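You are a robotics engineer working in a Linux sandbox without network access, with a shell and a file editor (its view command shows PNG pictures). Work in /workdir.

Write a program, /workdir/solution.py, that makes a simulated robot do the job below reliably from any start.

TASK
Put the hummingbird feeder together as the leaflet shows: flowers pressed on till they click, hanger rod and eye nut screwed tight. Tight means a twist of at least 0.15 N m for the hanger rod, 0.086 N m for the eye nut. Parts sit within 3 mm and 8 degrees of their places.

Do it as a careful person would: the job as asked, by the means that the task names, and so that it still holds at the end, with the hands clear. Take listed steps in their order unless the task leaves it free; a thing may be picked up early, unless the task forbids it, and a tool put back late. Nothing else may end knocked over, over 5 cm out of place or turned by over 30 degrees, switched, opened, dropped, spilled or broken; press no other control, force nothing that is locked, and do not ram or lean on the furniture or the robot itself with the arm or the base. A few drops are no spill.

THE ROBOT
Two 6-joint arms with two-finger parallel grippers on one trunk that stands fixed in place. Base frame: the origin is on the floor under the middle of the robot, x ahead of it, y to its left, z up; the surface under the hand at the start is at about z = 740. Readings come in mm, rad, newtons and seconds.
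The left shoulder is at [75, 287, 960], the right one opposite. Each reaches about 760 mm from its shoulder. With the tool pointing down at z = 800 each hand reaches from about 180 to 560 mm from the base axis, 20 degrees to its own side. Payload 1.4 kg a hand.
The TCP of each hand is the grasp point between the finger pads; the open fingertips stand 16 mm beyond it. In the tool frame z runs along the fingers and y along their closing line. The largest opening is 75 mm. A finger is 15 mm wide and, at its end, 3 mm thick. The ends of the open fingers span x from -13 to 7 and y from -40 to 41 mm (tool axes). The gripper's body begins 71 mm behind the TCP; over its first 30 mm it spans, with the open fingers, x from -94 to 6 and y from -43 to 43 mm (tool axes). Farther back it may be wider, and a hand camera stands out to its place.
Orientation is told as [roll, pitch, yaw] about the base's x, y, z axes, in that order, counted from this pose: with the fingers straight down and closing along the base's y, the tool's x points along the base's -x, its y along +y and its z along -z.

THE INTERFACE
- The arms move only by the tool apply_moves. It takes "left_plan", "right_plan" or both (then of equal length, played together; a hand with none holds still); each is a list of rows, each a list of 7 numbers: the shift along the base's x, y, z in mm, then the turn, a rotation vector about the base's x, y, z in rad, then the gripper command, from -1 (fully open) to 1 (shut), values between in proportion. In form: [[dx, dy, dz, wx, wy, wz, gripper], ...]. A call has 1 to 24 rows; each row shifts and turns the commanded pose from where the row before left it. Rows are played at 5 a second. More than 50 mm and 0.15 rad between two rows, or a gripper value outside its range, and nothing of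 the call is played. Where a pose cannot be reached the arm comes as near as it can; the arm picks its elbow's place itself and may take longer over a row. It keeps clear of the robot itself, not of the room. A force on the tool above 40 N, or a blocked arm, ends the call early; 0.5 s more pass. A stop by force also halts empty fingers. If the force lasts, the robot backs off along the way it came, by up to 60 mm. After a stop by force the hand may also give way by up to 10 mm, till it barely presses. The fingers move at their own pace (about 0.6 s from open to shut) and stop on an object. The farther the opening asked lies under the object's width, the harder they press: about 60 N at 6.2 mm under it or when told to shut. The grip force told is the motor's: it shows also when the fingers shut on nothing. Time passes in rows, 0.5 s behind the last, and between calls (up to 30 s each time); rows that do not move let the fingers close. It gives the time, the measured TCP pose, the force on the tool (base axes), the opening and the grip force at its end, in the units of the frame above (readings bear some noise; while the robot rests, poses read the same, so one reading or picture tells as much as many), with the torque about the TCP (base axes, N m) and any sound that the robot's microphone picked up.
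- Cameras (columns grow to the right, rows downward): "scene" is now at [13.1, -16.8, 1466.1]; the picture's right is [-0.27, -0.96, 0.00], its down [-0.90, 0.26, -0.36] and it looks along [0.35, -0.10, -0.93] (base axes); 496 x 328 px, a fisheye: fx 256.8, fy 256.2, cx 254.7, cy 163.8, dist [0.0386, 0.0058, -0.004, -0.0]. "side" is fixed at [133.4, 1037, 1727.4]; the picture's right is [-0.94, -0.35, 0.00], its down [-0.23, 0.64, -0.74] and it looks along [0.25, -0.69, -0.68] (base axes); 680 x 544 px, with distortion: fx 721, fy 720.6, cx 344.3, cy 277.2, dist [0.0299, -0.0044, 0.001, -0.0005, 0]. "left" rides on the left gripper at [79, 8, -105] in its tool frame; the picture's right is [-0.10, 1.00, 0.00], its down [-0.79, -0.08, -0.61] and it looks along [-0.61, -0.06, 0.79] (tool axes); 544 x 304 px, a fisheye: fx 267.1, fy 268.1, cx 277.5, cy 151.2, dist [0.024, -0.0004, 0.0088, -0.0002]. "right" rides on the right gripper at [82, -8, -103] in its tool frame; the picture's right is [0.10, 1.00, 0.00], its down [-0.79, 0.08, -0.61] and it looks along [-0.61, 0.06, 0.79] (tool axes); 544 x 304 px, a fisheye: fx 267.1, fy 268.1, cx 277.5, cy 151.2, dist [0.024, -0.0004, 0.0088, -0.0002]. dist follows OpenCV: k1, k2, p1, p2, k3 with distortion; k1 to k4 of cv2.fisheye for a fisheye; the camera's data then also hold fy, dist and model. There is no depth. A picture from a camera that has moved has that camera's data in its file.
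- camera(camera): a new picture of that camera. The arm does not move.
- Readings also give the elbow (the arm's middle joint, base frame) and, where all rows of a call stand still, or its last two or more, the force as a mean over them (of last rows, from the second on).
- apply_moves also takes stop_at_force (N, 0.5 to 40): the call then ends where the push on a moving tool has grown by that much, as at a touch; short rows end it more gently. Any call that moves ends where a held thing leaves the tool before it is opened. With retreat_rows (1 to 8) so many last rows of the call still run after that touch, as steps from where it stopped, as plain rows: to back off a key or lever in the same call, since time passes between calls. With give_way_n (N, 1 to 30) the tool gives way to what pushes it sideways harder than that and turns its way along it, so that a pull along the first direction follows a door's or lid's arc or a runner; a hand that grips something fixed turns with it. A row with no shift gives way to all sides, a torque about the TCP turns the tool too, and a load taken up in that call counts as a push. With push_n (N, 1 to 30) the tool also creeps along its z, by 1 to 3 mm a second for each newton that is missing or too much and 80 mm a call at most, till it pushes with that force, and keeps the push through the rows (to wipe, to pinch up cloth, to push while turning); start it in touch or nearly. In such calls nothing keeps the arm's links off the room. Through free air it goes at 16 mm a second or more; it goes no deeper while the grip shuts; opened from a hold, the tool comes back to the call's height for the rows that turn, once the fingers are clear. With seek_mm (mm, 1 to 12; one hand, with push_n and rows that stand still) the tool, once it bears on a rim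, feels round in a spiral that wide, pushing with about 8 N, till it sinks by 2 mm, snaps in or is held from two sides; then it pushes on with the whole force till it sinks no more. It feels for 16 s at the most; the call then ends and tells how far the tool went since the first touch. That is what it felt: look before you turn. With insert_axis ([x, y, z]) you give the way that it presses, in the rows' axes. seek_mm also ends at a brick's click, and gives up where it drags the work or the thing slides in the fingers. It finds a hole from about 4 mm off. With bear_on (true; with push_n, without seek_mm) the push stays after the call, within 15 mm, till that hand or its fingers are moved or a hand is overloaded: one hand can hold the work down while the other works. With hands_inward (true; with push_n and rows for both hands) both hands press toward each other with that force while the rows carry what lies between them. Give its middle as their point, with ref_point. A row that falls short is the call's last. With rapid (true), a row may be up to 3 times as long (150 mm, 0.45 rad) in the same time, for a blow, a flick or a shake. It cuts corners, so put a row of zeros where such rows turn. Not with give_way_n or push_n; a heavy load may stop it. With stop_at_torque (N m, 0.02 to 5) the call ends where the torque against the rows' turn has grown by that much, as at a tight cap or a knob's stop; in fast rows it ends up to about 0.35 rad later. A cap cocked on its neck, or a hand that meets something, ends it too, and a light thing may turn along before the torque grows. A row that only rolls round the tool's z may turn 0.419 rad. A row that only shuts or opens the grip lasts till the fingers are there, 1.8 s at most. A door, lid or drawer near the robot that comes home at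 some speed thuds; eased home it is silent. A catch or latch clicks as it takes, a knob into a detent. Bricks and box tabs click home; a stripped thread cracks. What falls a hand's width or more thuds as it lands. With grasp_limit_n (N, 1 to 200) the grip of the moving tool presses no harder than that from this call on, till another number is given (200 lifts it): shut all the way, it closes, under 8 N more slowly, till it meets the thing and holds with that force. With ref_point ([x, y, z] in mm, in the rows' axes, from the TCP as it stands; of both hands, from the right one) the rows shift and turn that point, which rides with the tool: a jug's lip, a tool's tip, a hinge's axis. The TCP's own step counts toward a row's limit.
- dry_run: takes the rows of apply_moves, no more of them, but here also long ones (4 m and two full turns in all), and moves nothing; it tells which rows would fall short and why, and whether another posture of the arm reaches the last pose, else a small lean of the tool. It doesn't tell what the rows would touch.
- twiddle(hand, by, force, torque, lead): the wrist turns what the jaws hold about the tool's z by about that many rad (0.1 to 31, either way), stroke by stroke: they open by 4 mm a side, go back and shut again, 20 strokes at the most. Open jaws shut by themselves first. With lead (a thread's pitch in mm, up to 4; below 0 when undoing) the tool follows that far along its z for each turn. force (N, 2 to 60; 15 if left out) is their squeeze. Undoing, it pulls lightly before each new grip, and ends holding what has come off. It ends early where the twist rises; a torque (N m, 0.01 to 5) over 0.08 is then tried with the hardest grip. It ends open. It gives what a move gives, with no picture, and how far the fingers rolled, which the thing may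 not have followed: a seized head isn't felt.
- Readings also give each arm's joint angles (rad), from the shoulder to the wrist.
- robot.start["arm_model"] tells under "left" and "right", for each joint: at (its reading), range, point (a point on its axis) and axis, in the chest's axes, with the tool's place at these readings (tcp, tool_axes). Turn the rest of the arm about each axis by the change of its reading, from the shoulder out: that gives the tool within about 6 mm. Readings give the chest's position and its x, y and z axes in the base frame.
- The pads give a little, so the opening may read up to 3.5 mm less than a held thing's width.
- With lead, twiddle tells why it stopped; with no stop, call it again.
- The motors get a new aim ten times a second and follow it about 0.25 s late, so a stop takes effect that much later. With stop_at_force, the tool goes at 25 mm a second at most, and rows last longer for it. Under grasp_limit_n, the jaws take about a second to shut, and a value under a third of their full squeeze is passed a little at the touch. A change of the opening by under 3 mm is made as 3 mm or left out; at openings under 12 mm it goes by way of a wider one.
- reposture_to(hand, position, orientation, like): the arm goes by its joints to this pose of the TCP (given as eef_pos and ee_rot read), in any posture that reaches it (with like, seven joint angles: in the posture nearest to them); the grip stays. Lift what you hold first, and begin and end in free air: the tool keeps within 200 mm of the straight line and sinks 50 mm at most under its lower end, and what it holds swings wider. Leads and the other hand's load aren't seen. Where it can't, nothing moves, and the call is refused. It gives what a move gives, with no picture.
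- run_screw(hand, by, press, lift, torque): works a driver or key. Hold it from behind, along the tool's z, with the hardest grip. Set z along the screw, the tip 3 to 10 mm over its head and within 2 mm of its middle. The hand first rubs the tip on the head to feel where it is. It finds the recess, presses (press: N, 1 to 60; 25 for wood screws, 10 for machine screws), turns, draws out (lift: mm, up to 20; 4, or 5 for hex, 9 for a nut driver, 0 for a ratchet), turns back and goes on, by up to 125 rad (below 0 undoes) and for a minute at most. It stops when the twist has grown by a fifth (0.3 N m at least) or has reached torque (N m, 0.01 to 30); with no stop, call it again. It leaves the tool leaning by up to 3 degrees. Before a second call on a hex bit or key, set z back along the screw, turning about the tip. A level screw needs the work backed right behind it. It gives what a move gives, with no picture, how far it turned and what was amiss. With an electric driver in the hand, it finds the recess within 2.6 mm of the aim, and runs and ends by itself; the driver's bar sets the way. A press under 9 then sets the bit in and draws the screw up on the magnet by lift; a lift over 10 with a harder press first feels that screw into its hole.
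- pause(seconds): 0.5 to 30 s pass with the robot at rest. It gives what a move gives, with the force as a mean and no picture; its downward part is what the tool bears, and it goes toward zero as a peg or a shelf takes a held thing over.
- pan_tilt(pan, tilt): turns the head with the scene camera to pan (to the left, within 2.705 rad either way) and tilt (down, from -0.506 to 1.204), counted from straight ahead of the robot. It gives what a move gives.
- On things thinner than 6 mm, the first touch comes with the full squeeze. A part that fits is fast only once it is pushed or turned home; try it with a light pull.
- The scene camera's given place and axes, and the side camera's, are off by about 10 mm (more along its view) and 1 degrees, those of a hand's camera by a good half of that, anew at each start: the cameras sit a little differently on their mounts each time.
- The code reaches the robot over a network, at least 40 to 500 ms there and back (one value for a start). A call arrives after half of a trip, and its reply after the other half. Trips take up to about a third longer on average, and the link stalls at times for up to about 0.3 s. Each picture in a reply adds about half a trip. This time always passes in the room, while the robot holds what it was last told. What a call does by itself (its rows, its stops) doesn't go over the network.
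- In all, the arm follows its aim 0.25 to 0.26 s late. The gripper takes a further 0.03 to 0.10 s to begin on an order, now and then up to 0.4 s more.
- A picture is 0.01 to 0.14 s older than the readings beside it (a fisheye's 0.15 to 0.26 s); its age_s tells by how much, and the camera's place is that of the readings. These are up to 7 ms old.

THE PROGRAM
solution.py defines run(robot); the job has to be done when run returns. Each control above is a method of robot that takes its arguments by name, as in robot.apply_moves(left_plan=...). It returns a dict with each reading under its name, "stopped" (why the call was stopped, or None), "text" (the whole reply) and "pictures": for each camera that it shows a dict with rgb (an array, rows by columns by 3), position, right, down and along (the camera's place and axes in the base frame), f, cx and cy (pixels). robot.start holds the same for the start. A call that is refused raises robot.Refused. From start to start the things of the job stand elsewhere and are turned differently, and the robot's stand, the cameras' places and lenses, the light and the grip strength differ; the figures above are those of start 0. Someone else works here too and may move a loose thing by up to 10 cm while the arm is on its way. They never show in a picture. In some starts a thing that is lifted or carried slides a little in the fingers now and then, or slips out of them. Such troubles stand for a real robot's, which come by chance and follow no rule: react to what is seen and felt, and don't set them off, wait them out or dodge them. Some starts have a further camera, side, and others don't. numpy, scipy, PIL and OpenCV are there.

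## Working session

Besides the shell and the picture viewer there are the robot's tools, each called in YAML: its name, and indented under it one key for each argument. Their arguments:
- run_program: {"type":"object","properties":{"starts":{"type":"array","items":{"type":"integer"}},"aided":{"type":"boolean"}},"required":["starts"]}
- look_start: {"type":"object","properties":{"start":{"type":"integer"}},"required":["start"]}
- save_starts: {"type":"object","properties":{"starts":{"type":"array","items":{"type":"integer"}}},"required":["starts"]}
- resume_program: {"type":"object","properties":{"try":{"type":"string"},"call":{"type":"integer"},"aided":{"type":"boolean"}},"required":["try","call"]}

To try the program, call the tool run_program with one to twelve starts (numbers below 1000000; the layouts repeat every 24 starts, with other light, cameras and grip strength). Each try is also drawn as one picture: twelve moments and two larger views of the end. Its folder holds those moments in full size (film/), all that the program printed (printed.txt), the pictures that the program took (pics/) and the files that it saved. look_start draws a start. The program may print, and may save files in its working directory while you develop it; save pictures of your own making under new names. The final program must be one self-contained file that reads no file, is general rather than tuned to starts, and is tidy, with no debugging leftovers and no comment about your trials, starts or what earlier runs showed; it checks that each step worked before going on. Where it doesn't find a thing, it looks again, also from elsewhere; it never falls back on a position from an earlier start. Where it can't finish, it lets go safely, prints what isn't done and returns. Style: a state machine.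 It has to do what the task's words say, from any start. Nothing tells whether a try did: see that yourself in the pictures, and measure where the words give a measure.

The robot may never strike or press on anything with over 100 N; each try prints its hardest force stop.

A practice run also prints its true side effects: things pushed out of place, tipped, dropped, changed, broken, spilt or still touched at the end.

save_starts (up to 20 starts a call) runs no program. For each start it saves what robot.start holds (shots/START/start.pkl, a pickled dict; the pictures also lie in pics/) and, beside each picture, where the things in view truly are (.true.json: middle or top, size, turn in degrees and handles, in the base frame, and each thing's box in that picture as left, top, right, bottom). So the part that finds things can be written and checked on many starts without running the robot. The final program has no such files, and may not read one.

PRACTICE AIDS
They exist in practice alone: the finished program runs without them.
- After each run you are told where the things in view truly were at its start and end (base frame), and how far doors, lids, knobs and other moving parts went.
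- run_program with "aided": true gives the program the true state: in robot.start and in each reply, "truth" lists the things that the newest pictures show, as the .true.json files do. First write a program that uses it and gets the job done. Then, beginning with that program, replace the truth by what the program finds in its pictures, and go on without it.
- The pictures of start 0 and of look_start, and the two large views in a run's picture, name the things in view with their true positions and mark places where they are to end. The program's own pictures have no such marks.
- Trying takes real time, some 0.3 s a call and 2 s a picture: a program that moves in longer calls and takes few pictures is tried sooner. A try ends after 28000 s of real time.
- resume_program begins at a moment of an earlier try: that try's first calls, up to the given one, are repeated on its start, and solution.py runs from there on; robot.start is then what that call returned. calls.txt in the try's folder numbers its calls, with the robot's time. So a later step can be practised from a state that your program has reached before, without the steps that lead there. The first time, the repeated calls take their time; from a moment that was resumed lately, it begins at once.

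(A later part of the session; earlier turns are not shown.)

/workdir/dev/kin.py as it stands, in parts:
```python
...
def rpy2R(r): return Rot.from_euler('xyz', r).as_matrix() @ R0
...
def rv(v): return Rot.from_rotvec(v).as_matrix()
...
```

run_program:
  starts: [0,3,6,21]
  aided: true

```text
start 0: the program ran to its end; ended at 151 s after 101 calls; force stops 0; side effects: none; picture: runs/007_start0/film.png
truly, at the start (base frame, mm): nectar dish middle [528.0, -49.0, 776.0], turned -84.0 degrees; perch ring middle [460.0, 187.0, 750.0], turned -101.0 degrees; feeder cover middle [519.0, -503.0, 752.0], turned 17.0 degrees; rain guard middle [398.0, 409.0, 757.0], turned 158.0 degrees; ant moat middle [481.0, -171.0, 752.0], turned 84.0 degrees; feeding flower middle [400.0, -182.0, 749.0], turned 77.0 degrees; feeding flower middle [460.0, -284.0, 749.0], turned 69.0 degrees; feeding flower middle [537.0, -340.0, 749.0], turned -39.0 degrees; feeding flower middle [379.0, -302.0, 749.0], turned 66.0 degrees; feeding flower middle [697.0, -261.0, 749.0], turned 22.0 degrees; hanger rod middle [659.0, 346.0, 797.0], turned -86.0 degrees; eye nut middle [539.0, 400.0, 748.0], turned 129.0 degrees
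truly, at the end (base frame, mm): nectar dish middle [528.0, -49.0, 776.0], turned -84.0 degrees; perch ring middle [460.0, 187.0, 750.0], turned -101.0 degrees; feeder cover middle [519.0, -503.0, 752.0], turned 17.0 degrees; rain guard middle [398.0, 409.0, 757.0], turned 158.0 degrees; ant moat middle [481.0, -171.0, 752.0], turned 84.0 degrees; feeding flower middle [400.0, -182.0, 749.0], turned 77.0 degrees; feeding flower middle [460.0, -284.0, 749.0], turned 69.0 degrees; feeding flower middle [537.0, -340.0, 749.0], turned -39.0 degrees; feeding flower middle [379.0, -302.0, 749.0], turned 66.0 degrees; feeding flower middle [697.0, -261.0, 749.0], turned 22.0 degrees; hanger rod middle [659.0, 346.0, 797.0], turned -86.0 degrees; eye nut middle [539.0, 400.0, 748.0], turned 129.0 degrees
449.5 -479.1  866.5] [ 0.05  -0.364 -0.307] got [445.1, -476.9, 869.4] [0.051, -0.363, -0.295] [-2.9, 1.6, 0.0] 74.9 None
right cmd [ 455.8 -556.3  876. ] [ 0.107 -0.448 -0.866] got [450.9, -550.7, 880.4] [0.105, -0.444, -0.848] [-3.7, 2.7, 0.1] 74.9 None
right cmd [ 501.9 -107.8  890.6] [-0.163 -0.046  1.451] got [499.9, -105.4, 896.9] [-0.171, -0.066, 1.445] [-6.2, -3.6, -1.7] 74.9 None
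right cmd [511.3 -86.8 872.9] [ 1.00e-03 -1.85e-01  1.43e+00] got [511.2, -85.7, 878.8] [-0.014, -0.185, 1.428] [-6.8, -2.9, -0.8] 74.9 None
right cmd [ 471.7 -133.6  965.4] [ 0.04  -0.298  1.148] got [474.9, -132.5, 966.0] [0.021, -0.298, 1.162] [3.5, 1.2, 1.7] 74.9 None
right cmd [315.  -28.1 921.4] [-0.334 -0.587  0.174] got [311.1, -28.1, 923.6] [-0.321, -0.578, 0.18] [-0.9, -4.1, -1.0] 74.9 None
right cmd [ 453.9 -509.   872.8] [ 0.151 -0.123 -0.214] got [451.4, -509.2, 879.3] [0.138, -0.131, -0.218] [-5.5, 2.9, -0.9] 74.9 None
right cmd [436.2  36.9 908.5] [ 0.081 -0.583 -0.798] got [434.9, 42.0, 915.2] [0.1, -0.573, -0.796] [0.0, 0.3, -0.3] 74.9 None
right cmd [ 424.4 -494.4  900.7] [ 0.244 -0.111 -0.294] got [418.9, -495.9, 906.6] [0.225, -0.122, -0.307] [-5.0, 3.6, -1.1] 74.9 None
right cmd [ 473.5 -130.2  882.2] [ 0.053 -0.684  0.892] got [471.4, -134.5, 890.0] [0.05, -0.686, 0.881] [0.1, -0.9, 1.4] 74.9 None
right cmd [ 482.1 -336.1  883.5] [-0.333 -0.511 -0.779] got [480.6, -334.3, 889.8] [-0.318, -0.51, -0.773] [-5.9, -0.5, -0.8] 74.9 None
right cmd [ 285.1 -607.2  899.5] [-0.097 -0.703  0.388] got [282.2, -606.7, 902.5] [-0.11, -0.7, 0.386] [-1.1, 3.6, -1.0] 74.9 None
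right cmd [334.3 -66.8 929.9] [-0.143 -0.662  0.141] got [331.4, -67.4, 934.0] [-0.136, -0.666, 0.15] [-1.7, -2.5, -1.4] 74.9 None
right cmd [340.4  28.2 946.7] [ 0.176 -0.575 -0.69 ] got [338.5, 25.0, 951.7] [0.176, -0.572, -0.688] [-1.3, -4.7, -1.2] 74.9 None
right cmd [ 347.4 -466.5  906. ] [-0.109 -0.585 -0.129] got [337.9, -464.2, 904.4] [-0.101, -0.569, -0.147] [-2.8, 2.0, -0.7] 74.9 None
right cmd [ 469.1 -414.1  931.2] [ 0.169  0.    -1.246] got [464.4, -419.3, 939.3] [0.169, -0.019, -1.246] [-5.0, 2.7, -2.1] 74.9 None
right cmd [ 456.2 -589.6  952. ] [-0.116 -0.195  0.586] got [455.4, -589.4, 964.2] [-0.136, -0.195, 0.579] [-6.3, 4.6, -3.3] 74.9 None
right cmd [ 280. -300.  980.] [0. 0. 0.] got [284.3, -301.6, 981.8] [0.005, -0.009, 0.016] [1.8, -0.5, 0.8] 74.9 None
right cmd [ 280. -400.  980.] [0. 0. 0.] got [277.4, -399.4, 982.7] [-0.003, -0.009, -0.014] [-2.7, 2.2, -2.4] 74.9 None

start 3: the program ran to its end; ended at 157 s after 100 calls; force stops 0; side effects: none; picture: runs/007_start3/film.png
truly, at the start (base frame, mm): nectar dish middle [435.0, -14.0, 776.0], turned 147.0 degrees; perch ring middle [457.0, 215.0, 750.0], turned -90.0 degrees; feeder cover middle [483.0, -263.0, 752.0], turned -159.0 degrees; rain guard middle [411.0, 457.0, 757.0], turned 66.0 degrees; ant moat middle [660.0, -163.0, 752.0], turned -50.0 degrees; feeding flower middle [366.0, -414.0, 749.0], turned 44.0 degrees; feeding flower middle [659.0, -296.0, 749.0], turned 67.0 degrees; feeding flower middle [678.0, -49.0, 749.0], turned 177.0 degrees; feeding flower middle [568.0, -398.0, 749.0], turned -103.0 degrees; feeding flower middle [304.0, -238.0, 749.0], turned 169.0 degrees; hanger rod middle [652.0, 367.0, 797.0], turned -60.0 degrees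; eye nut middle [646.0, 53.0, 748.0], turned -70.0 degrees
truly, at the end (base frame, mm): nectar dish middle [435.0, -14.0, 776.0], turned 147.0 degrees; perch ring middle [457.0, 215.0, 750.0], turned -90.0 degrees; feeder cover middle [483.0, -263.0, 752.0], turned -159.0 degrees; rain guard middle [411.0, 457.0, 757.0], turned 66.0 degrees; ant moat middle [660.0, -163.0, 752.0], turned -50.0 degrees; feeding flower middle [366.0, -414.0, 749.0], turned 44.0 degrees; feeding flower middle [659.0, -296.0, 749.0], turned 67.0 degrees; feeding flower middle [678.0, -49.0, 749.0], turned 177.0 degrees; feeding flower middle [568.0, -398.0, 749.0], turned -103.0 degrees; feeding flower middle [304.0, -238.0, 749.0], turned 169.0 degrees; hanger rod middle [652.0, 367.0, 797.0], turned -60.0 degrees; eye nut middle [646.0, 53.0, 748.0], turned -70.0 degrees
, 0.4, -1.7] 75.0 None
right cmd [350.2 -49.6 896. ] [-0.045 -0.609  0.102] got [351.5, -46.7, 896.9] [-0.04, -0.595, 0.117] [0.6, 1.0, 0.9] 75.0 None
right cmd [ 233.5 -172.2  896.5] [ 0.265 -0.74   0.461] got [248.3, -165.8, 903.8] [0.237, -0.761, 0.41] [1.6, 0.6, 1.4] 75.0 None
right cmd [ 448.2 -114.4  949.5] [-0.051 -0.161  1.51 ] got [450.8, -111.1, 953.9] [-0.073, -0.174, 1.487] [-4.6, -3.3, -1.3] 75.0 None
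right cmd [405.  -29.  935.4] [ 0.038 -0.025 -0.618] got [412.0, -26.3, 931.1] [0.018, -0.014, -0.63] [4.2, 1.9, 1.0] 75.0 None
right cmd [ 421.2 -253.6  907.5] [-0.083  0.     0.846] got [423.5, -245.7, 899.6] [-0.082, 0.018, 0.829] [3.8, 1.1, -0.3] 75.0 None
right cmd [ 442.1 -297.1  916.9] [ 0.194 -0.125 -0.707] got [445.8, -293.3, 910.6] [0.145, -0.108, -0.701] [5.0, -0.9, 1.1] 75.0 None
right cmd [ 409.9 -435.3  909.7] [ 0.032 -0.47   1.044] got [412.5, -429.7, 910.2] [0.0, -0.45, 1.03] [-3.5, 3.1, -1.3] 75.0 None
right cmd [ 441.2 -427.3  875.6] [ 0.098 -0.664  1.173] got [444.3, -421.1, 874.1] [0.082, -0.64, 1.164] [-4.4, 3.2, 0.1] 75.0 None
right cmd [ 293.9 -255.2  940.1] [-0.026 -0.444 -0.089] got [298.1, -249.0, 935.1] [-0.032, -0.426, -0.099] [1.5, -0.2, -1.4] 75.0 None
right cmd [307.6 -66.8 865.8] [ 0.364 -0.718  0.066] got [315.7, -65.6, 869.8] [0.344, -0.715, 0.05] [1.3, -0.3, 2.2] 75.0 None
right cmd [376.5 -80.2 882.9] [ 0.226 -0.734 -1.152] got [376.5, -71.8, 883.9] [0.214, -0.709, -1.154] [-2.0, -2.2, 0.0] 75.0 None
right cmd [ 347.3 -138.7  963.6] [ 0.182 -0.49   0.75 ] got [350.1, -134.0, 962.7] [0.153, -0.49, 0.74] [-3.1, -0.2, -2.3] 75.0 None
right cmd [ 321.2 -311.2  882.9] [ 0.328 -0.634 -0.098] got [324.3, -305.7, 879.3] [0.293, -0.614, -0.092] [2.5, -0.6, 1.6] 75.0 None
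right cmd [ 434.2 -192.8  961.9] [-0.017 -0.492  1.826] got [438.0, -188.9, 963.9] [-0.042, -0.501, 1.805] [-6.1, -1.2, -2.4] 75.0 None
right cmd [345.2 -65.8 898.7] [-0.217 -0.38   1.073] got [348.4, -60.9, 905.7] [-0.229, -0.389, 1.07] [-0.2, 0.1, 1.8] 75.0 None
right cmd [ 348.1 -232.5  901.1] [ 0.068 -0.442  0.138] got [358.2, -227.8, 899.7] [0.038, -0.44, 0.138] [2.7, 0.9, 0.0] 75.0 None
right cmd [373.   12.  946.2] [ 0.098  0.    -0.308] got [380.2, 11.4, 949.7] [0.08, -0.016, -0.312] [-5.0, -4.0, -2.1] 75.0 None
right cmd [ 280. -300.  980.] [0. 0. 0.] got [291.5, -292.7, 977.7] [-0.011, -0.002, -0.023] [2.6, 0.7, 0.3] 75.0 None
right cmd [ 280. -400.  980.] [0. 0. 0.] got [284.3, -394.1, 979.8] [-0.017, 0.0, -0.021] [-3.0, 1.3, -2.1] 75.0 None

start 6: the program ran to its end; ended at 143 s after 100 calls; force stops 0; side effects: none; picture: runs/007_start6/film.png
truly, at the start (base frame, mm): nectar dish middle [596.0, 98.0, 776.0], turned -8.0 degrees; perch ring middle [572.0, 325.0, 750.0], turned -89.0 degrees; feeder cover middle [317.0, 62.0, 752.0], turned 129.0 degrees; rain guard middle [493.0, 532.0, 757.0], turned 169.0 degrees; ant moat middle [447.0, -185.0, 752.0], turned 158.0 degrees; feeding flower middle [563.0, -330.0, 749.0], turned -157.0 degrees; feeding flower middle [533.0, -101.0, 749.0], turned 151.0 degrees; feeding flower middle [468.0, -252.0, 749.0], turned -61.0 degrees; feeding flower middle [669.0, -134.0, 749.0], turned -77.0 degrees; feeding flower middle [366.0, -223.0, 749.0], turned -122.0 degrees; hanger rod middle [729.0, 409.0, 797.0], turned -96.0 degrees; eye nut middle [265.0, 221.0, 748.0], turned -16.0 degrees
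truly, at the end (base frame, mm): nectar dish middle [596.0, 98.0, 776.0], turned -8.0 degrees; perch ring middle [572.0, 325.0, 750.0], turned -89.0 degrees; feeder cover middle [317.0, 62.0, 752.0], turned 129.0 degrees; rain guard middle [493.0, 532.0, 757.0], turned 169.0 degrees; ant moat middle [447.0, -185.0, 752.0], turned 158.0 degrees; feeding flower middle [563.0, -330.0, 749.0], turned -157.0 degrees; feeding flower middle [533.0, -101.0, 749.0], turned 151.0 degrees; feeding flower middle [468.0, -252.0, 749.0], turned -61.0 degrees; feeding flower middle [669.0, -134.0, 749.0], turned -77.0 degrees; feeding flower middle [366.0, -223.0, 749.0], turned -122.0 degrees; hanger rod middle [729.0, 409.0, 797.0], turned -96.0 degrees; eye nut middle [265.0, 221.0, 748.0], turned -16.0 degrees
231.6, -40.5, 895.3] [-0.009, -0.571, 0.918] [-0.1, 0.5, 1.7] 75.0 None
right cmd [382.6 -16.8 882.9] [ 0.058 -0.49   2.27 ] got [379.9, -17.7, 887.6] [0.049, -0.478, 2.272] [-4.5, -2.2, -1.2] 75.0 None
right cmd [317.9  72.4 889.5] [ 0.159  0.    -0.277] got [317.9, 69.9, 885.9] [0.157, 0.007, -0.274] [-1.4, -2.9, -0.6] 75.0 None
right cmd [266.   90.3 893.1] [ 0.29   0.    -0.212] got [264.7, 86.7, 885.2] [0.265, 0.002, -0.205] [2.4, 3.2, -0.3] 75.0 None
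right cmd [235.7  53.9 949.2] [-0.005  0.    -0.196] got [235.5, 52.2, 952.9] [0.009, 0.002, -0.195] [-2.7, -4.9, -1.9] 75.0 None
right cmd [264.7  10.8 956. ] [0.213 0.    0.601] got [264.7, 10.7, 949.1] [0.197, 0.019, 0.593] [3.9, 4.4, 1.0] 75.0 None
right cmd [446.1  34.7 915.4] [-0.183 -0.618  0.533] got [443.5, 37.1, 927.6] [-0.157, -0.63, 0.517] [-0.8, -0.5, 2.3] 75.0 None
right cmd [549.4 -44.5 882.5] [ 0.162 -0.577  1.086] got [551.2, -47.1, 888.8] [0.145, -0.576, 1.082] [-8.0, -3.0, -1.9] 75.0 None
right cmd [381.5  83.2 916.2] [ 0.078 -0.677  0.098] got [376.4, 82.8, 908.0] [0.075, -0.662, 0.115] [-1.8, -2.0, -1.7] 75.0 None
right cmd [337.1  78.1 871.6] [ 0.024  0.    -0.385] got [335.6, 77.8, 874.3] [0.033, -0.012, -0.377] [-4.7, -4.6, -1.1] 75.0 None
right cmd [285.6  47.2 892.1] [-0.054 -0.043  0.909] got [284.3, 47.7, 883.0] [-0.046, -0.014, 0.897] [3.5, 4.8, 0.0] 75.0 None
right cmd [355.2   6.4 958. ] [-0.107  0.     1.946] got [353.0, 8.6, 945.8] [-0.084, 0.016, 1.937] [-1.1, 0.2, -1.6] 75.0 None
right cmd [271.7  37.5 874.7] [ 0.128 -0.42   0.638] got [270.6, 35.9, 868.8] [0.126, -0.393, 0.649] [1.5, 3.1, -0.3] 75.0 None
right cmd [275.   37.  865.7] [ 0.025 -0.223  1.431] got [274.7, 34.3, 868.8] [0.014, -0.227, 1.415] [-2.7, -4.8, 0.2] 75.0 None
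right cmd [535.8  33.7 870. ] [-0.28  -0.54   0.799] got [532.7, 34.0, 875.4] [-0.273, -0.544, 0.806] [-3.4, -2.8, -0.5] 75.0 None
right cmd [264.9  26.3 913. ] [-0.052 -0.171  1.113] got [265.4, 29.9, 906.7] [-0.059, -0.168, 1.12] [1.2, 2.8, 0.0] 75.0 None
right cmd [ 246.6 -137.1  887.8] [-0.035 -0.616  1.491] got [245.8, -141.1, 888.4] [-0.024, -0.595, 1.473] [1.8, 0.5, 1.0] 75.0 None
right cmd [358.5  -3.3 948.3] [0.041 0.    2.188] got [355.1, -5.8, 951.6] [0.035, -0.009, 2.175] [-4.5, -4.4, -2.6] 75.0 None
right cmd [ 280. -300.  980.] [0. 0. 0.] got [284.3, -300.7, 979.0] [0.005, -0.004, 0.009] [3.5, 0.0, 1.3] 75.0 None
right cmd [ 280. -400.  980.] [0. 0. 0.] got [276.0, -398.0, 978.5] [0.0, 0.001, -0.018] [-3.4, 1.0, -1.7] 75.0 None

start 21: the program ran to its end; ended at 142 s after 100 calls; force stops 0; side effects: none; picture: runs/007_start21/film.png
truly, at the start (base frame, mm): nectar dish middle [470.0, 110.0, 776.0], turned -94.0 degrees; perch ring middle [388.0, 344.0, 750.0], turned -93.0 degrees; feeder cover middle [246.0, 12.0, 752.0], turned -3.0 degrees; rain guard middle [470.0, 558.0, 757.0], turned 116.0 degrees; ant moat middle [402.0, -395.0, 752.0], turned 26.0 degrees; feeding flower middle [762.0, -144.0, 749.0], turned -28.0 degrees; feeding flower middle [352.0, -6.0, 749.0], turned 51.0 degrees; feeding flower middle [603.0, -199.0, 749.0], turned -27.0 degrees; feeding flower middle [528.0, -249.0, 749.0], turned -161.0 degrees; feeding flower middle [498.0, -144.0, 749.0], turned -64.0 degrees; hanger rod middle [638.0, 499.0, 797.0], turned -54.0 degrees; eye nut middle [647.0, 324.0, 748.0], turned -134.0 degrees
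truly, at the end (base frame, mm): nectar dish middle [470.0, 110.0, 776.0], turned -94.0 degrees; perch ring middle [388.0, 344.0, 750.0], turned -93.0 degrees; feeder cover middle [246.0, 12.0, 752.0], turned -3.0 degrees; rain guard middle [470.0, 558.0, 757.0], turned 116.0 degrees; ant moat middle [402.0, -395.0, 752.0], turned 26.0 degrees; feeding flower middle [762.0, -144.0, 749.0], turned -28.0 degrees; feeding flower middle [352.0, -6.0, 749.0], turned 51.0 degrees; feeding flower middle [603.0, -199.0, 749.0], turned -27.0 degrees; feeding flower middle [528.0, -249.0, 749.0], turned -161.0 degrees; feeding flower middle [498.0, -144.0, 749.0], turned -64.0 degrees; hanger rod middle [638.0, 499.0, 797.0], turned -54.0 degrees; eye nut middle [647.0, 324.0, 748.0], turned -134.0 degrees; drilled block middle [656.0, 475.0, 746.0], turned -54.0 degrees
.101, -0.01, 1.618] [-1.7, -2.0, -0.9] 74.5 None
right cmd [240.5 -54.2 869.2] [-0.138 -0.309  2.089] got [239.3, -53.5, 865.5] [-0.124, -0.293, 2.081] [0.7, 2.7, -0.2] 74.5 None
right cmd [472.5  22.3 921. ] [-0.075 -0.326  1.404] got [469.8, 24.1, 928.9] [-0.084, -0.344, 1.423] [-6.0, -4.5, -1.7] 74.5 None
right cmd [257.1   3.5 930.9] [-0.213  0.     1.453] got [256.2, 7.4, 925.7] [-0.201, 0.007, 1.466] [0.5, 2.2, 0.3] 74.5 None
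right cmd [ 258.   -75.8 1013.5] [-0.064 -0.     2.369] got [259.7, -71.2, 1012.6] [-0.073, 0.009, 2.367] [1.3, 2.2, 1.5] 74.5 None
right cmd [335.6 -25.7 985.9] [-0.007 -0.208  2.323] got [333.7, -28.5, 985.2] [-0.012, -0.196, 2.321] [-2.8, -2.9, -1.3] 74.5 None
right cmd [ 393.6  -46.8 1010.3] [-0.141 -0.19   1.3  ] got [388.2, -45.6, 1014.6] [-0.138, -0.197, 1.318] [-4.8, -2.7, -2.6] 74.5 None
right cmd [362.2 126.4 899.9] [ 0.038 -0.526 -0.079] got [361.6, 126.3, 904.6] [0.051, -0.522, -0.077] [-2.8, -4.0, -1.8] 74.5 None
right cmd [386.9  67.9 872.4] [ 0.034 -0.72   0.539] got [383.1, 65.9, 862.7] [0.014, -0.695, 0.545] [1.8, 3.4, -1.1] 74.5 None
right cmd [237.8  16.7 865. ] [-0.039  0.     0.507] got [240.4, 15.0, 867.3] [-0.047, -0.009, 0.515] [-1.7, -3.5, -0.6] 74.5 None
right cmd [275.4  33.4 876.7] [ 0.157  0.    -0.29 ] got [274.2, 33.2, 871.7] [0.133, -0.002, -0.276] [2.8, 2.6, -0.2] 74.5 None
right cmd [239.4 -13.  900.6] [-0.106  0.     1.938] got [238.2, -12.6, 897.7] [-0.087, 0.007, 1.927] [2.0, 3.5, 1.5] 74.5 None
right cmd [399.2 106.7 905.5] [ 0.068 -0.388 -0.19 ] got [394.0, 109.2, 915.4] [0.084, -0.386, -0.178] [-5.8, -7.0, -2.5] 74.5 None
right cmd [244.1 -24.2 992.5] [-0.016  0.     1.521] got [247.6, -21.3, 990.7] [-0.022, 0.006, 1.511] [1.9, 2.1, 1.3] 74.5 None
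right cmd [300.8   5.9 878.9] [ 0.12  -0.424  2.097] got [301.9, 7.1, 888.5] [0.099, -0.412, 2.098] [-0.1, 0.4, 1.3] 74.5 None
right cmd [ 319.5   23.6 1002.8] [-0.175 -0.249  1.001] got [319.8, 21.9, 1008.9] [-0.171, -0.258, 1.007] [-3.3, -5.2, -3.2] 74.5 None
right cmd [360.7  86.2 949.7] [-0.046 -0.354  0.404] got [354.2, 84.6, 955.3] [-0.047, -0.344, 0.421] [-3.9, -5.0, -2.1] 74.5 None
right cmd [378.5   2.4 959.3] [-0.096 -0.526  0.84 ] got [377.9, 1.8, 956.1] [-0.105, -0.505, 0.832] [3.5, 3.8, 0.5] 74.5 None
right cmd [ 280. -300.  980.] [0. 0. 0.] got [282.1, -298.3, 982.3] [-0.007, 0.0, -0.009] [1.8, 0.0, -0.1] 74.5 None
right cmd [ 280. -400.  980.] [0. 0. 0.] got [277.0, -397.4, 982.9] [-0.007, 0.005, -0.01] [-1.8, 0.4, -2.4] 74.5 None
```

```bash
cd /workdir; ls runs
```

```text
003_start0
004_start0
005_start0
006_start0
007_start0
007_start21
007_start3
007_start6
```

```bash
cd /workdir
cat > dev/vis0.py <<'E'
import numpy as np, cv2
from kin import *
def unit(v): 
    v=np.asarray(v,float); return v/np.maximum(np.linalg.norm(v,axis=-1,keepdims=True),1e-12)
def pose(R=np.eye(3), t=(0,0,0)):
    T=np.eye(4); T[:3,:3]=R; T[:3,3]=t; return T
def inv(T): return pose(T[:3,:3].T, -T[:3,:3].T@T[:3,3])
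def act(T,X): return np.asarray(X,float)@T[:3,:3].T+T[:3,3]
def twist(x): return pose(rv(x[3:6]), x[:3])
class Lens:
    def __init__(s,pic):
        s.f=np.array([pic['f'],pic.get('fy',pic['f'])]); s.c=np.array([pic['cx'],pic['cy']]); s.k=np.array(pic['dist'])[:4]
        s.th=np.linspace(0,1.5,3001); s.rd=s.bend(s.th)
    def bend(s,t): 
        u=t*t; return t*(1+u*(s.k[0]+u*(s.k[1]+u*(s.k[2]+u*s.k[3]))))
    def project(s,X):
        r=np.maximum(np.hypot(X[...,0],X[...,1]),1e-9)
        return X[...,:2]*(s.bend(np.minimum(np.arctan2(r,X[...,2]),1.6))/r)[...,None]*s.f+s.c
    def ray(s,uv):
        m=(np.asarray(uv,float)-s.c)/s.f; r=np.maximum(np.linalg.norm(m,axis=-1),1e-9); t=np.interp(r,s.rd,s.th)
        return np.concatenate([m*(np.sin(t)/r)[...,None],np.cos(t)[...,None]],-1)
def campose(p): return pose(np.array([p['right'],p['down'],p['along']]).T,p['position'])
def toolpose(r,s): return pose(rpy2R(r[s+'_ee_rot']),r[s+'_eef_pos'])
E
python3 - <<'E'
import pickle,cv2,numpy as np
ims=[]
for s in (0,21):
    L=pickle.load(open(f'/workdir/runs/007_start{s}/log.pkl','rb'))
    pics=[(i,r) for i,(n,k,r) in enumerate(L) if n=='camera' and k['camera']=='left']
    for j in (0,3): ims.append(pics[j][1]['pictures']['left']['rgb'][:,:,::-1]); print(L[pics[j][0]-1][2]['left_gripper_width'])
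m=np.vstack([np.hstack(ims[:2]),np.hstack(ims[2:])]); m=(255*(m/255.)**0.6).astype(np.uint8)
cv2.imwrite('/tmp/m.png',cv2.resize(m,None,fx=1.4,fy=1.4,interpolation=cv2.INTER_CUBIC))
E
```

```text
75.0
0.0
75.1
0.0
```

View /tmp/m.png

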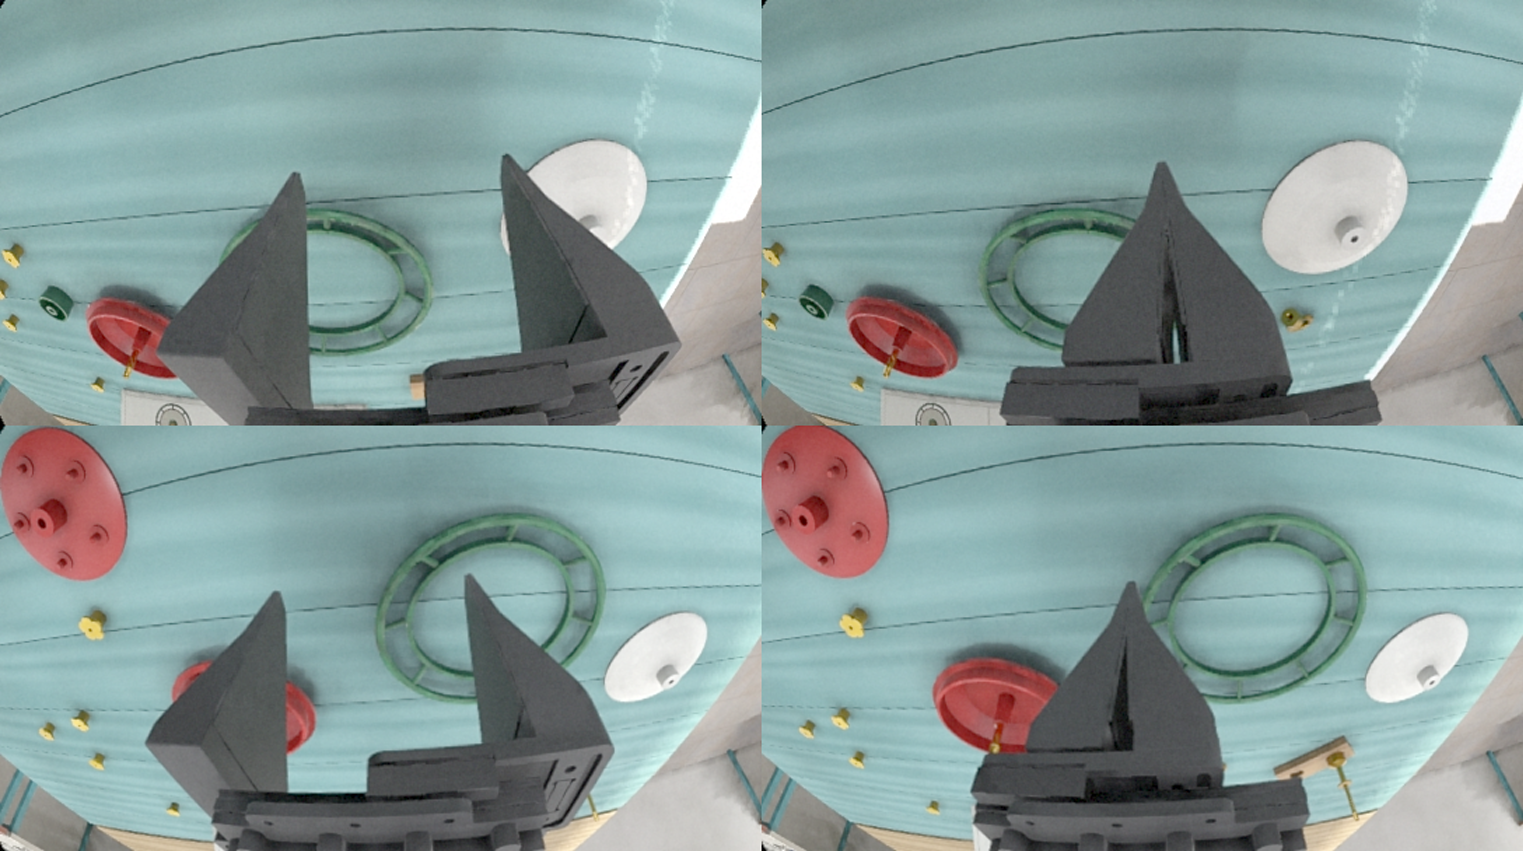

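```bash
cd /workdir; cat > dev/vis1.py <<'E'
from vis0 import *
TABLE,RED,GREEN,YELLOW,BRASS,WHITE,WOOD,BLACK=range(8)
# mean and spread of log(R/G), log(G/B), log G relative to the table's colour
COLOURS={TABLE:([0.0,0.0,-0.05],[0.12,0.07,0.35]), RED:([1.5,0.0,-1.1],[0.4,0.17,0.5]), GREEN:([-0.1,0.33,-0.65],[0.2,0.11,0.45]),
 YELLOW:([0.62,1.15,0.0],[0.15,0.35,0.4]), BRASS:([0.68,1.0,-0.5],[0.22,0.35,0.55]), WHITE:([0.45,0.0,0.2],[0.11,0.08,0.3]),
 WOOD:([0.75,0.35,-0.25],[0.12,0.1,0.35]), BLACK:([0.38,0.0,-1.15],[0.16,0.12,0.4])}
def table_colour(rgb):
    L=np.log(rgb[::4,::4].reshape(-1,3)+8.0); a=L[:,1]-L[:,0]; b=L[:,1]-L[:,2]
    m=(a>0.14)&(abs(b)<0.28)&(L[:,1]>4.2)&(L[:,1]<5.5)
    return np.median(L[m],0) if m.sum()>200 else np.log([103,158,156.])
class View:
    def __init__(s,pic):
        s.lens=Lens(pic); s.rgb=pic['rgb'].astype(np.float32); s.h,s.w=s.rgb.shape[:2]
        L=np.log(cv2.GaussianBlur(s.rgb,(0,0),0.6)+8)-table_colour(s.rgb)
        s.F=np.stack([L[...,0]-L[...,1],L[...,1]-L[...,2],L[...,1]],-1).astype(np.float32)
        ll=np.stack([-0.5*(((s.F-np.float32(m))/np.float32(d))**2).sum(-1)-np.log(np.prod(d)) for m,d in COLOURS.values()],0)
        e=np.exp(0.6*(ll-ll.max(0))); s.P=(e/e.sum(0)).astype(np.float32)
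        s.P[YELLOW]=s.P[BRASS]=s.P[YELLOW]+s.P[BRASS]
        s.blind=np.zeros((s.h,s.w),np.uint8)
def sample(img,uv):
    sh=uv.shape[:-1]; m=uv.reshape(sh[0],-1,2).astype(np.float32)
    return cv2.remap(img,m,None,cv2.INTER_LINEAR,borderMode=cv2.BORDER_REPLICATE).reshape(sh+img.shape[2:])
class Lathe:
    def __init__(s,prof,mat,T=np.eye(4)):
        s.p=np.array(prof,float); s.mat=mat; s.T=T; s.d=np.diff(s.p,axis=0); s.len=np.linalg.norm(s.d,axis=1)
        s.n=np.c_[s.d[:,1],-s.d[:,0]]/s.len[:,None]; s.k=(s.n*s.p[:-1]).sum(1)
        s.mid=np.array([0,0,(s.p[:,1].min()+s.p[:,1].max())/2]); s.rad=np.hypot(s.p[:,0],s.p[:,1]-s.mid[2]).max()+0.1
    def cast(s,o,d):
        out=np.full(len(d),np.inf); v=s.mid-o; m=v@v-(d@v)**2<s.rad**2
        if not m.any(): return out
        d=d[m]; a=(d[:,0]**2+d[:,1]**2)[:,None]; b=(d[:,:2]@o[:2])[:,None]; c=o[:2]@o[:2]; dz=d[:,2:]
        nr,nz=s.n.T; k=s.k-nz*o[2]; A=nr**2*a-(nz*dz)**2; B=nr**2*b+k*nz*dz; C=nr**2*c-k*k
        q=np.sqrt(np.maximum(B*B-A*C,0)); A=np.where(abs(A)<1e-12,1e-12,A); best=np.full(len(d),np.inf)
        for t in ((-B-q)/A,(-B+q)/A):
            r=np.sqrt(np.maximum(a*t*t+2*b*t+c,0))-s.p[:-1,0]; z=o[2]+dz*t-s.p[:-1,1]; u=r*s.d[:,0]+z*s.d[:,1]
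            ok=(t>0)&(abs(r*nr+z*nz)<1e-3)&(u>=0)&(u<=s.len**2)
            best=np.minimum(best,np.where(ok,t,np.inf).min(1))
        out[m]=best; return out
    def edges(s,c,step):
        """points, tangents, outward normals, ids (segment, fraction, angle)"""
        rho,ph=np.hypot(c[0],c[1]),np.arctan2(c[1],c[0]); rows=[]; n=len(s.n); closed=np.allclose(s.p[0],s.p[-1])
        face=lambda i,a: s.n[i,0]*rho*np.cos(a-ph)+s.n[i,1]*c[2]-s.k[i]
        for i in range(0 if closed else 1,n):
            if s.p[i,0]<0.3: continue
            m=max(8,int(6.283*s.p[i,0]/step)); a=np.arange(m)*(6.283/m)
            f0,f1=face(i-1,a)>0,face(i,a)>0
            a=a[(f0^f1)|(f0&f1&(s.n[i-1]@s.n[i]<0.83))]
            rows.append(np.c_[np.full((len(a),5),[i,0,0,*unit(s.n[i-1]+s.n[i])]),a])
        for i in range(n):
            den=s.n[i,0]*rho; num=s.k[i]-s.n[i,1]*c[2]
            if abs(num)<abs(den):
                m=int(s.len[i]/step+0.5); u=(np.arange(m)+0.5)/max(m,1)
                for sg in (-1,1): rows.append(np.c_[np.full(m,i),u,np.full((m,4),[1,*s.n[i],ph+sg*np.arccos(num/den)])])
        E=np.vstack(rows); i=E[:,0].astype(int); cs,sn=np.cos(E[:,5]),np.sin(E[:,5])
        lift=lambda v: np.c_[v[:,0]*cs,v[:,0]*sn,v[:,1]]
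        X=lift(s.p[i]+s.d[i]*E[:,1:2]); t=np.where(E[:,2:3]>0,lift(s.d[i]/s.len[i,None]),np.c_[-sn,cs,0*cs])
        return X,t,lift(E[:,3:5]),E[:,[0,1,5]]
def cast(bodies,d):
    t=np.full(len(d),np.inf); mat=np.full(len(d),-1)
    for shape,T in bodies:
        for L in shape:
            M=inv(T@L.T); u=L.cast(M[:3,3],d@M[:3,:3].T); m=u<t; t[m]=u[m]; mat[m]=L.mat
    return t,mat
def outline(view,bodies,which,px=2.5):
    """visible edge samples of bodies[which]: dict of arrays"""
    S=[]
    for b in which:
        shape,T=bodies[b]
        for j,L in enumerate(shape):
            M=T@L.T; c=inv(M)[:3,3]; X,t,n,ids=L.edges(c,px*np.linalg.norm(c-L.mid)/view.lens.f[0])
            S.append(np.c_[act(L.T,X),act(M,X),t@M[:3,:3].T,n@M[:3,:3].T,np.full((len(X),2),[b,j]),ids])
    S=np.vstack(S); uv=view.lens.project(S[:,3:6])
    m=(uv[:,0]>3)&(uv[:,0]<view.w-4)&(uv[:,1]>3)&(uv[:,1]<view.h-4); S,uv=S[m],uv[m]
    m=view.blind[uv[:,1].round().astype(int),uv[:,0].round().astype(int)]==0; S,uv=S[m],uv[m]
    Y=S[:,3:6]+0.05*S[:,9:12]; m=cast(bodies,unit(Y))[0]>np.linalg.norm(Y,axis=1)-0.3; S,uv=S[m],uv[m]
    t=unit(view.lens.project(S[:,3:6]+0.1*S[:,6:9])-uv); n=np.c_[-t[:,1],t[:,0]]
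    _,mat=cast(bodies,view.lens.ray(np.vstack([uv-1.3*n,uv+1.3*n]))); a,b=mat[:len(uv)],mat[len(uv):]
    flip=a<0; n[flip]*=-1; a,b=np.where(flip,b,a),np.where(flip,a,b); m=a>=0
    return dict(X=S[m,:3],body=S[m,12].astype(int),ids=S[m,13:],uv=uv[m],n=n[m],a=a[m],b=b[m])
def measure(view,E,reach,creases=True):
    """offset along the normal of the picture's edge for each sample, and a weight"""
    uv,n=E['uv'],E['n']; K=int(2*reach)+6; s=np.arange(-K,K+1)*0.5; N=len(uv)
    if N==0: return np.zeros(0),np.zeros(0)
    pts=uv[:,None]+n[:,None]*s[None,:,None]; t=np.c_[n[:,1],-n[:,0]][:,None]
    C=(sample(view.rgb,pts)+sample(view.rgb,pts+0.8*t)+sample(view.rgb,pts-0.8*t))/3
    G=np.zeros_like(C); G[:,2:-2]=(C[:,4:]-C[:,:-4]+C[:,3:-1]-C[:,1:-3])/3; g=np.linalg.norm(G,axis=2)
    same=(E['a']==E['b'])|((E['a']>=YELLOW)&(E['a']<=BRASS)&(E['b']>=YELLOW)&(E['b']<=BRASS))
    Pa=np.zeros(g.shape,np.float32)
    for m in np.unique(E['a']): Pa[E['a']==m]=sample(view.P[m],pts[E['a']==m])
    D=np.zeros_like(g); D[:,3:-3]=np.where(same[:,None],np.minimum(Pa[:,:-6],Pa[:,6:]),Pa[:,:-6]-Pa[:,6:])
    peak=np.zeros(g.shape,bool); peak[:,1:-1]=(g[:,1:-1]>=g[:,:-2])&(g[:,1:-1]>g[:,2:]); peak[:,abs(s)>reach]=False
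    q=np.where(peak,np.clip(D,0,1)*g/(g+8)*(g>2.5),0); j=(q/(1+(s/reach)**2)).argmax(1); i=np.arange(N); j=np.clip(j,1,2*K-1)
    y0,y1,y2=g[i,j-1],g[i,j],g[i,j+1]; off=s[j]+0.25*np.clip((y0-y2)/np.minimum(y0-2*y1+y2,-1e-6),-1,1)
    w=q[i,j]*np.where(same,0.6 if creases else 0,1); w[q[i,j]<0.12]=0
    return off,w
def draw(view,Es,scale=3,crop=None):
    im=cv2.resize((255*(view.rgb[:,:,::-1]/255)**0.8).astype(np.uint8),None,fx=scale,fy=scale,interpolation=cv2.INTER_CUBIC)
    for E in Es:
        for k,p in enumerate(E['uv']):
            c=(255,0,255) if 'w' not in E or E['w'][k]>0 else (255,128,0)
            cv2.circle(im,tuple(int(x) for x in np.round(((p+0.5)*scale-0.5)*16)),12,c,-1,cv2.LINE_AA,4)
    if crop is not None: im=im[max(0,int(crop[1]*scale)):int(crop[3]*scale),max(0,int(crop[0]*scale)):int(crop[2]*scale)]
    return im
E
cat > dev/fingerfit.py <<'E'
import pickle,sys
from vis1 import *
from scipy.optimize import least_squares
np.set_printoptions(precision=2,suppress=True,linewidth=150)
NOM={s:pose(np.array([unit([-0.097*g,0.995,0]),np.cross(unit([-0.609,-0.0594*g,0.791]),unit([-0.097*g,0.995,0])),unit([-0.609,-0.0594*g,0.791])]).T,[79,7.6*g,-104.5]) for s,g in (('left',1),('right',-1))}
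for s in NOM:
    U,_,Vt=np.linalg.svd(NOM[s][:3,:3]); NOM[s][:3,:3]=U@Vt
data=[]
for st in (0,3,6,21):
    L=pickle.load(open(f'/workdir/runs/007_start{st}/log.pkl','rb'))
    for s in NOM:
        pics=[(L[i-1][2][s+'_gripper_width'],r['pictures'][s]) for i,(n,k,r) in enumerate(L) if n=='camera' and k['camera']==s][:4]
        data.append((st,s,[(w,View(p)) for w,p in pics]))
for st in range(24):
    if st in (0,3,6,21): continue
    d=pickle.load(open(f'/workdir/shots/{st}/start.pkl','rb'))
    for s in NOM: data.append((st,s,[(d[s+'_gripper_width'],View(d['pictures'][s]))]))
V=np.array([[-60,0,-48],[-9,0,5],[-2,0,14.],[3,1,16],[4,3,15],[6,9,-12],[10,22,-42]])
def pts(V,w,ids):
    i=ids[:,0].astype(int); X=V[i]+(V[i+1]-V[i])*ids[:,1:2]; t=V[i+1]-V[i]
    X=X+[0,w/2,0]; X[:,1]*=ids[:,2]; t=t.copy(); t[:,1]*=ids[:,2]; return X,t
CNT=[24,5,3,2,12,14]
IDS=np.array([[i,(k+.5)/c,sg] for sg in(-1,1) for i,c in enumerate(CNT) for k in range(c)])
def ed(V,T,w,v):
    ids=IDS if w>10 else IDS[IDS[:,0]>=3]
    X,t=pts(V,w,ids); M=inv(T); uv=v.lens.project(act(M,X)); t=unit(v.lens.project(act(M,X+0.01*t))-uv)
    n=np.c_[t[:,1],-t[:,0]]*ids[:,2:]
    return dict(ids=ids,uv=uv,n=n,a=np.full(len(uv),BLACK),b=np.full(len(uv),-1))
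def mount(s,x): return pose(rv(x[3:])@NOM[s][:3,:3],NOM[s][:3,3]+x[:3])
xs=np.zeros((len(data),6))
for k,(st,s,ps) in enumerate(data):
    w,v=ps[0]; best=[]
    for a in np.arange(-15,16,1.5):
      for b in np.arange(-15,16,1.5):
        for c in (-8,-4,0,4,8):
            x=np.r_[NOM[s][:3,:3]@[a,b,c],0,0,0]; E=ed(V,mount(s,x),w,v)
            best.append(((sample(v.P[BLACK],(E['uv']-3*E['n'])[:,None])-sample(v.P[BLACK],(E['uv']+3*E['n'])[:,None])).mean(),tuple(x)))
    xs[k]=max(best)[1]
from scipy.sparse import lil_matrix
V0=V.copy()
for it,reach in enumerate((8,6,4,3,2,2)):
    M=[]
    for k,(st,s,ps) in enumerate(data):
        for w,v in ps:
            E=ed(V,mount(s,xs[k]),w,v); o,wt=measure(v,E,reach); m=wt>0
            M.append((k,w,v.lens,E['ids'][m],(E['uv']+E['n']*o[:,None])[m],E['n'][m],np.sqrt(wt[m])))
    def res(z):
        Vz=z[:V.size].reshape(-1,3); x=z[V.size:].reshape(-1,6); out=[]
        Ts=[inv(mount(d[1],x[k])) for k,d in enumerate(data)]
        for k,w,lens,ids,uv,n,wt in M: out.append(((lens.project(act(Ts[k],pts(Vz,w,ids)[0]))-uv)*n).sum(1)*wt)
        return np.concatenate(out+[(x/[10,10,10,.025,.025,.025]).ravel()*2,((Vz-V0)/4).ravel()])
    z=np.r_[V.ravel(),xs.ravel()]; r=res(z); S=lil_matrix((len(r),len(z)),dtype=int); S[:,:V.size]=1; o=0
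    for m in M: S[o:o+len(m[3]),V.size+6*m[0]:V.size+6*m[0]+6]=1; o+=len(m[3])
    for j in range(xs.size): S[o+j,V.size+j]=1
    from scipy.optimize._numdiff import approx_derivative
    for g in range(3):
        r=res(z); J=approx_derivative(res,z,sparsity=S).tocsr(); W=np.ones(len(r)); W[:o]=1/(1+(r[:o]/(0.25*reach))**2)
        H=(J.T.multiply(W)@J).toarray(); z=z-np.linalg.solve(H,J.T@(W*r))
    V=z[:V.size].reshape(-1,3); xs=z[V.size:].reshape(-1,6); print(reach,np.median(abs(res(z)[:o])),o)
print(V); print(np.c_[xs[:8,:3],np.degrees(xs[:8,3:])]); print(xs.mean(0),xs[:,:3].std(0),np.degrees(xs[:,3:].std(0)))
pickle.dump((V,xs,[(d[0],d[1]) for d in data]),open('/tmp/finger.pkl','wb'))
ims=[draw(data[k][2][j][1],[ed(V,mount(data[k][1],xs[k]),*data[k][2][j])],2,(110,90,490,290)) for k,j in ((0,0),(0,2),(3,0),(3,3))]
cv2.imwrite('/tmp/m.png',np.vstack([np.hstack(ims[:2]),np.hstack(ims[2:])]))
E
cd dev; time python3 fingerfit.py
```

```text
8 0.14063850508383072 7191
6 0.12054854240817875 7465
4 0.10732673460963144 7430
3 0.0989735872077646 7407
2 0.09093356833646629 7408
2 0.0868159244695603 7402
[[-61.23   3.03 -46.73]
 [-15.27  -0.04   3.57]
 [ -3.85   0.1   16.57]
 [  6.31   0.18  16.7 ]
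 [  7.34   2.45  15.97]
 [  7.55   7.19 -11.59]
 [  8.4   19.29 -42.97]]
[[-3.78 -6.1   4.   -0.49 -0.28 -0.09]
 [-1.31  3.35 -7.33  0.42  0.01 -0.63]
 [-0.51 -1.82 -7.41 -0.04 -0.3   0.25]
 [ 3.78 -5.8  -1.49  0.68  0.32 -0.25]
 [-5.75 -2.32  7.75  0.17  0.23 -0.34]
 [ 4.21  3.62 -3.03  0.04 -0.24 -0.37]
 [-0.14  6.14 -8.26 -0.18 -0.38 -0.28]
 [-0.74  4.47 -0.12 -0.2   0.07 -0.22]]
[ 0.09  0.17 -0.11 -0.   -0.   -0.  ] [5.16 3.33 5.48] [0.28 0.28 0.22]
real	0m22.840s
user	0m20.096s
sys	0m1.210s
```

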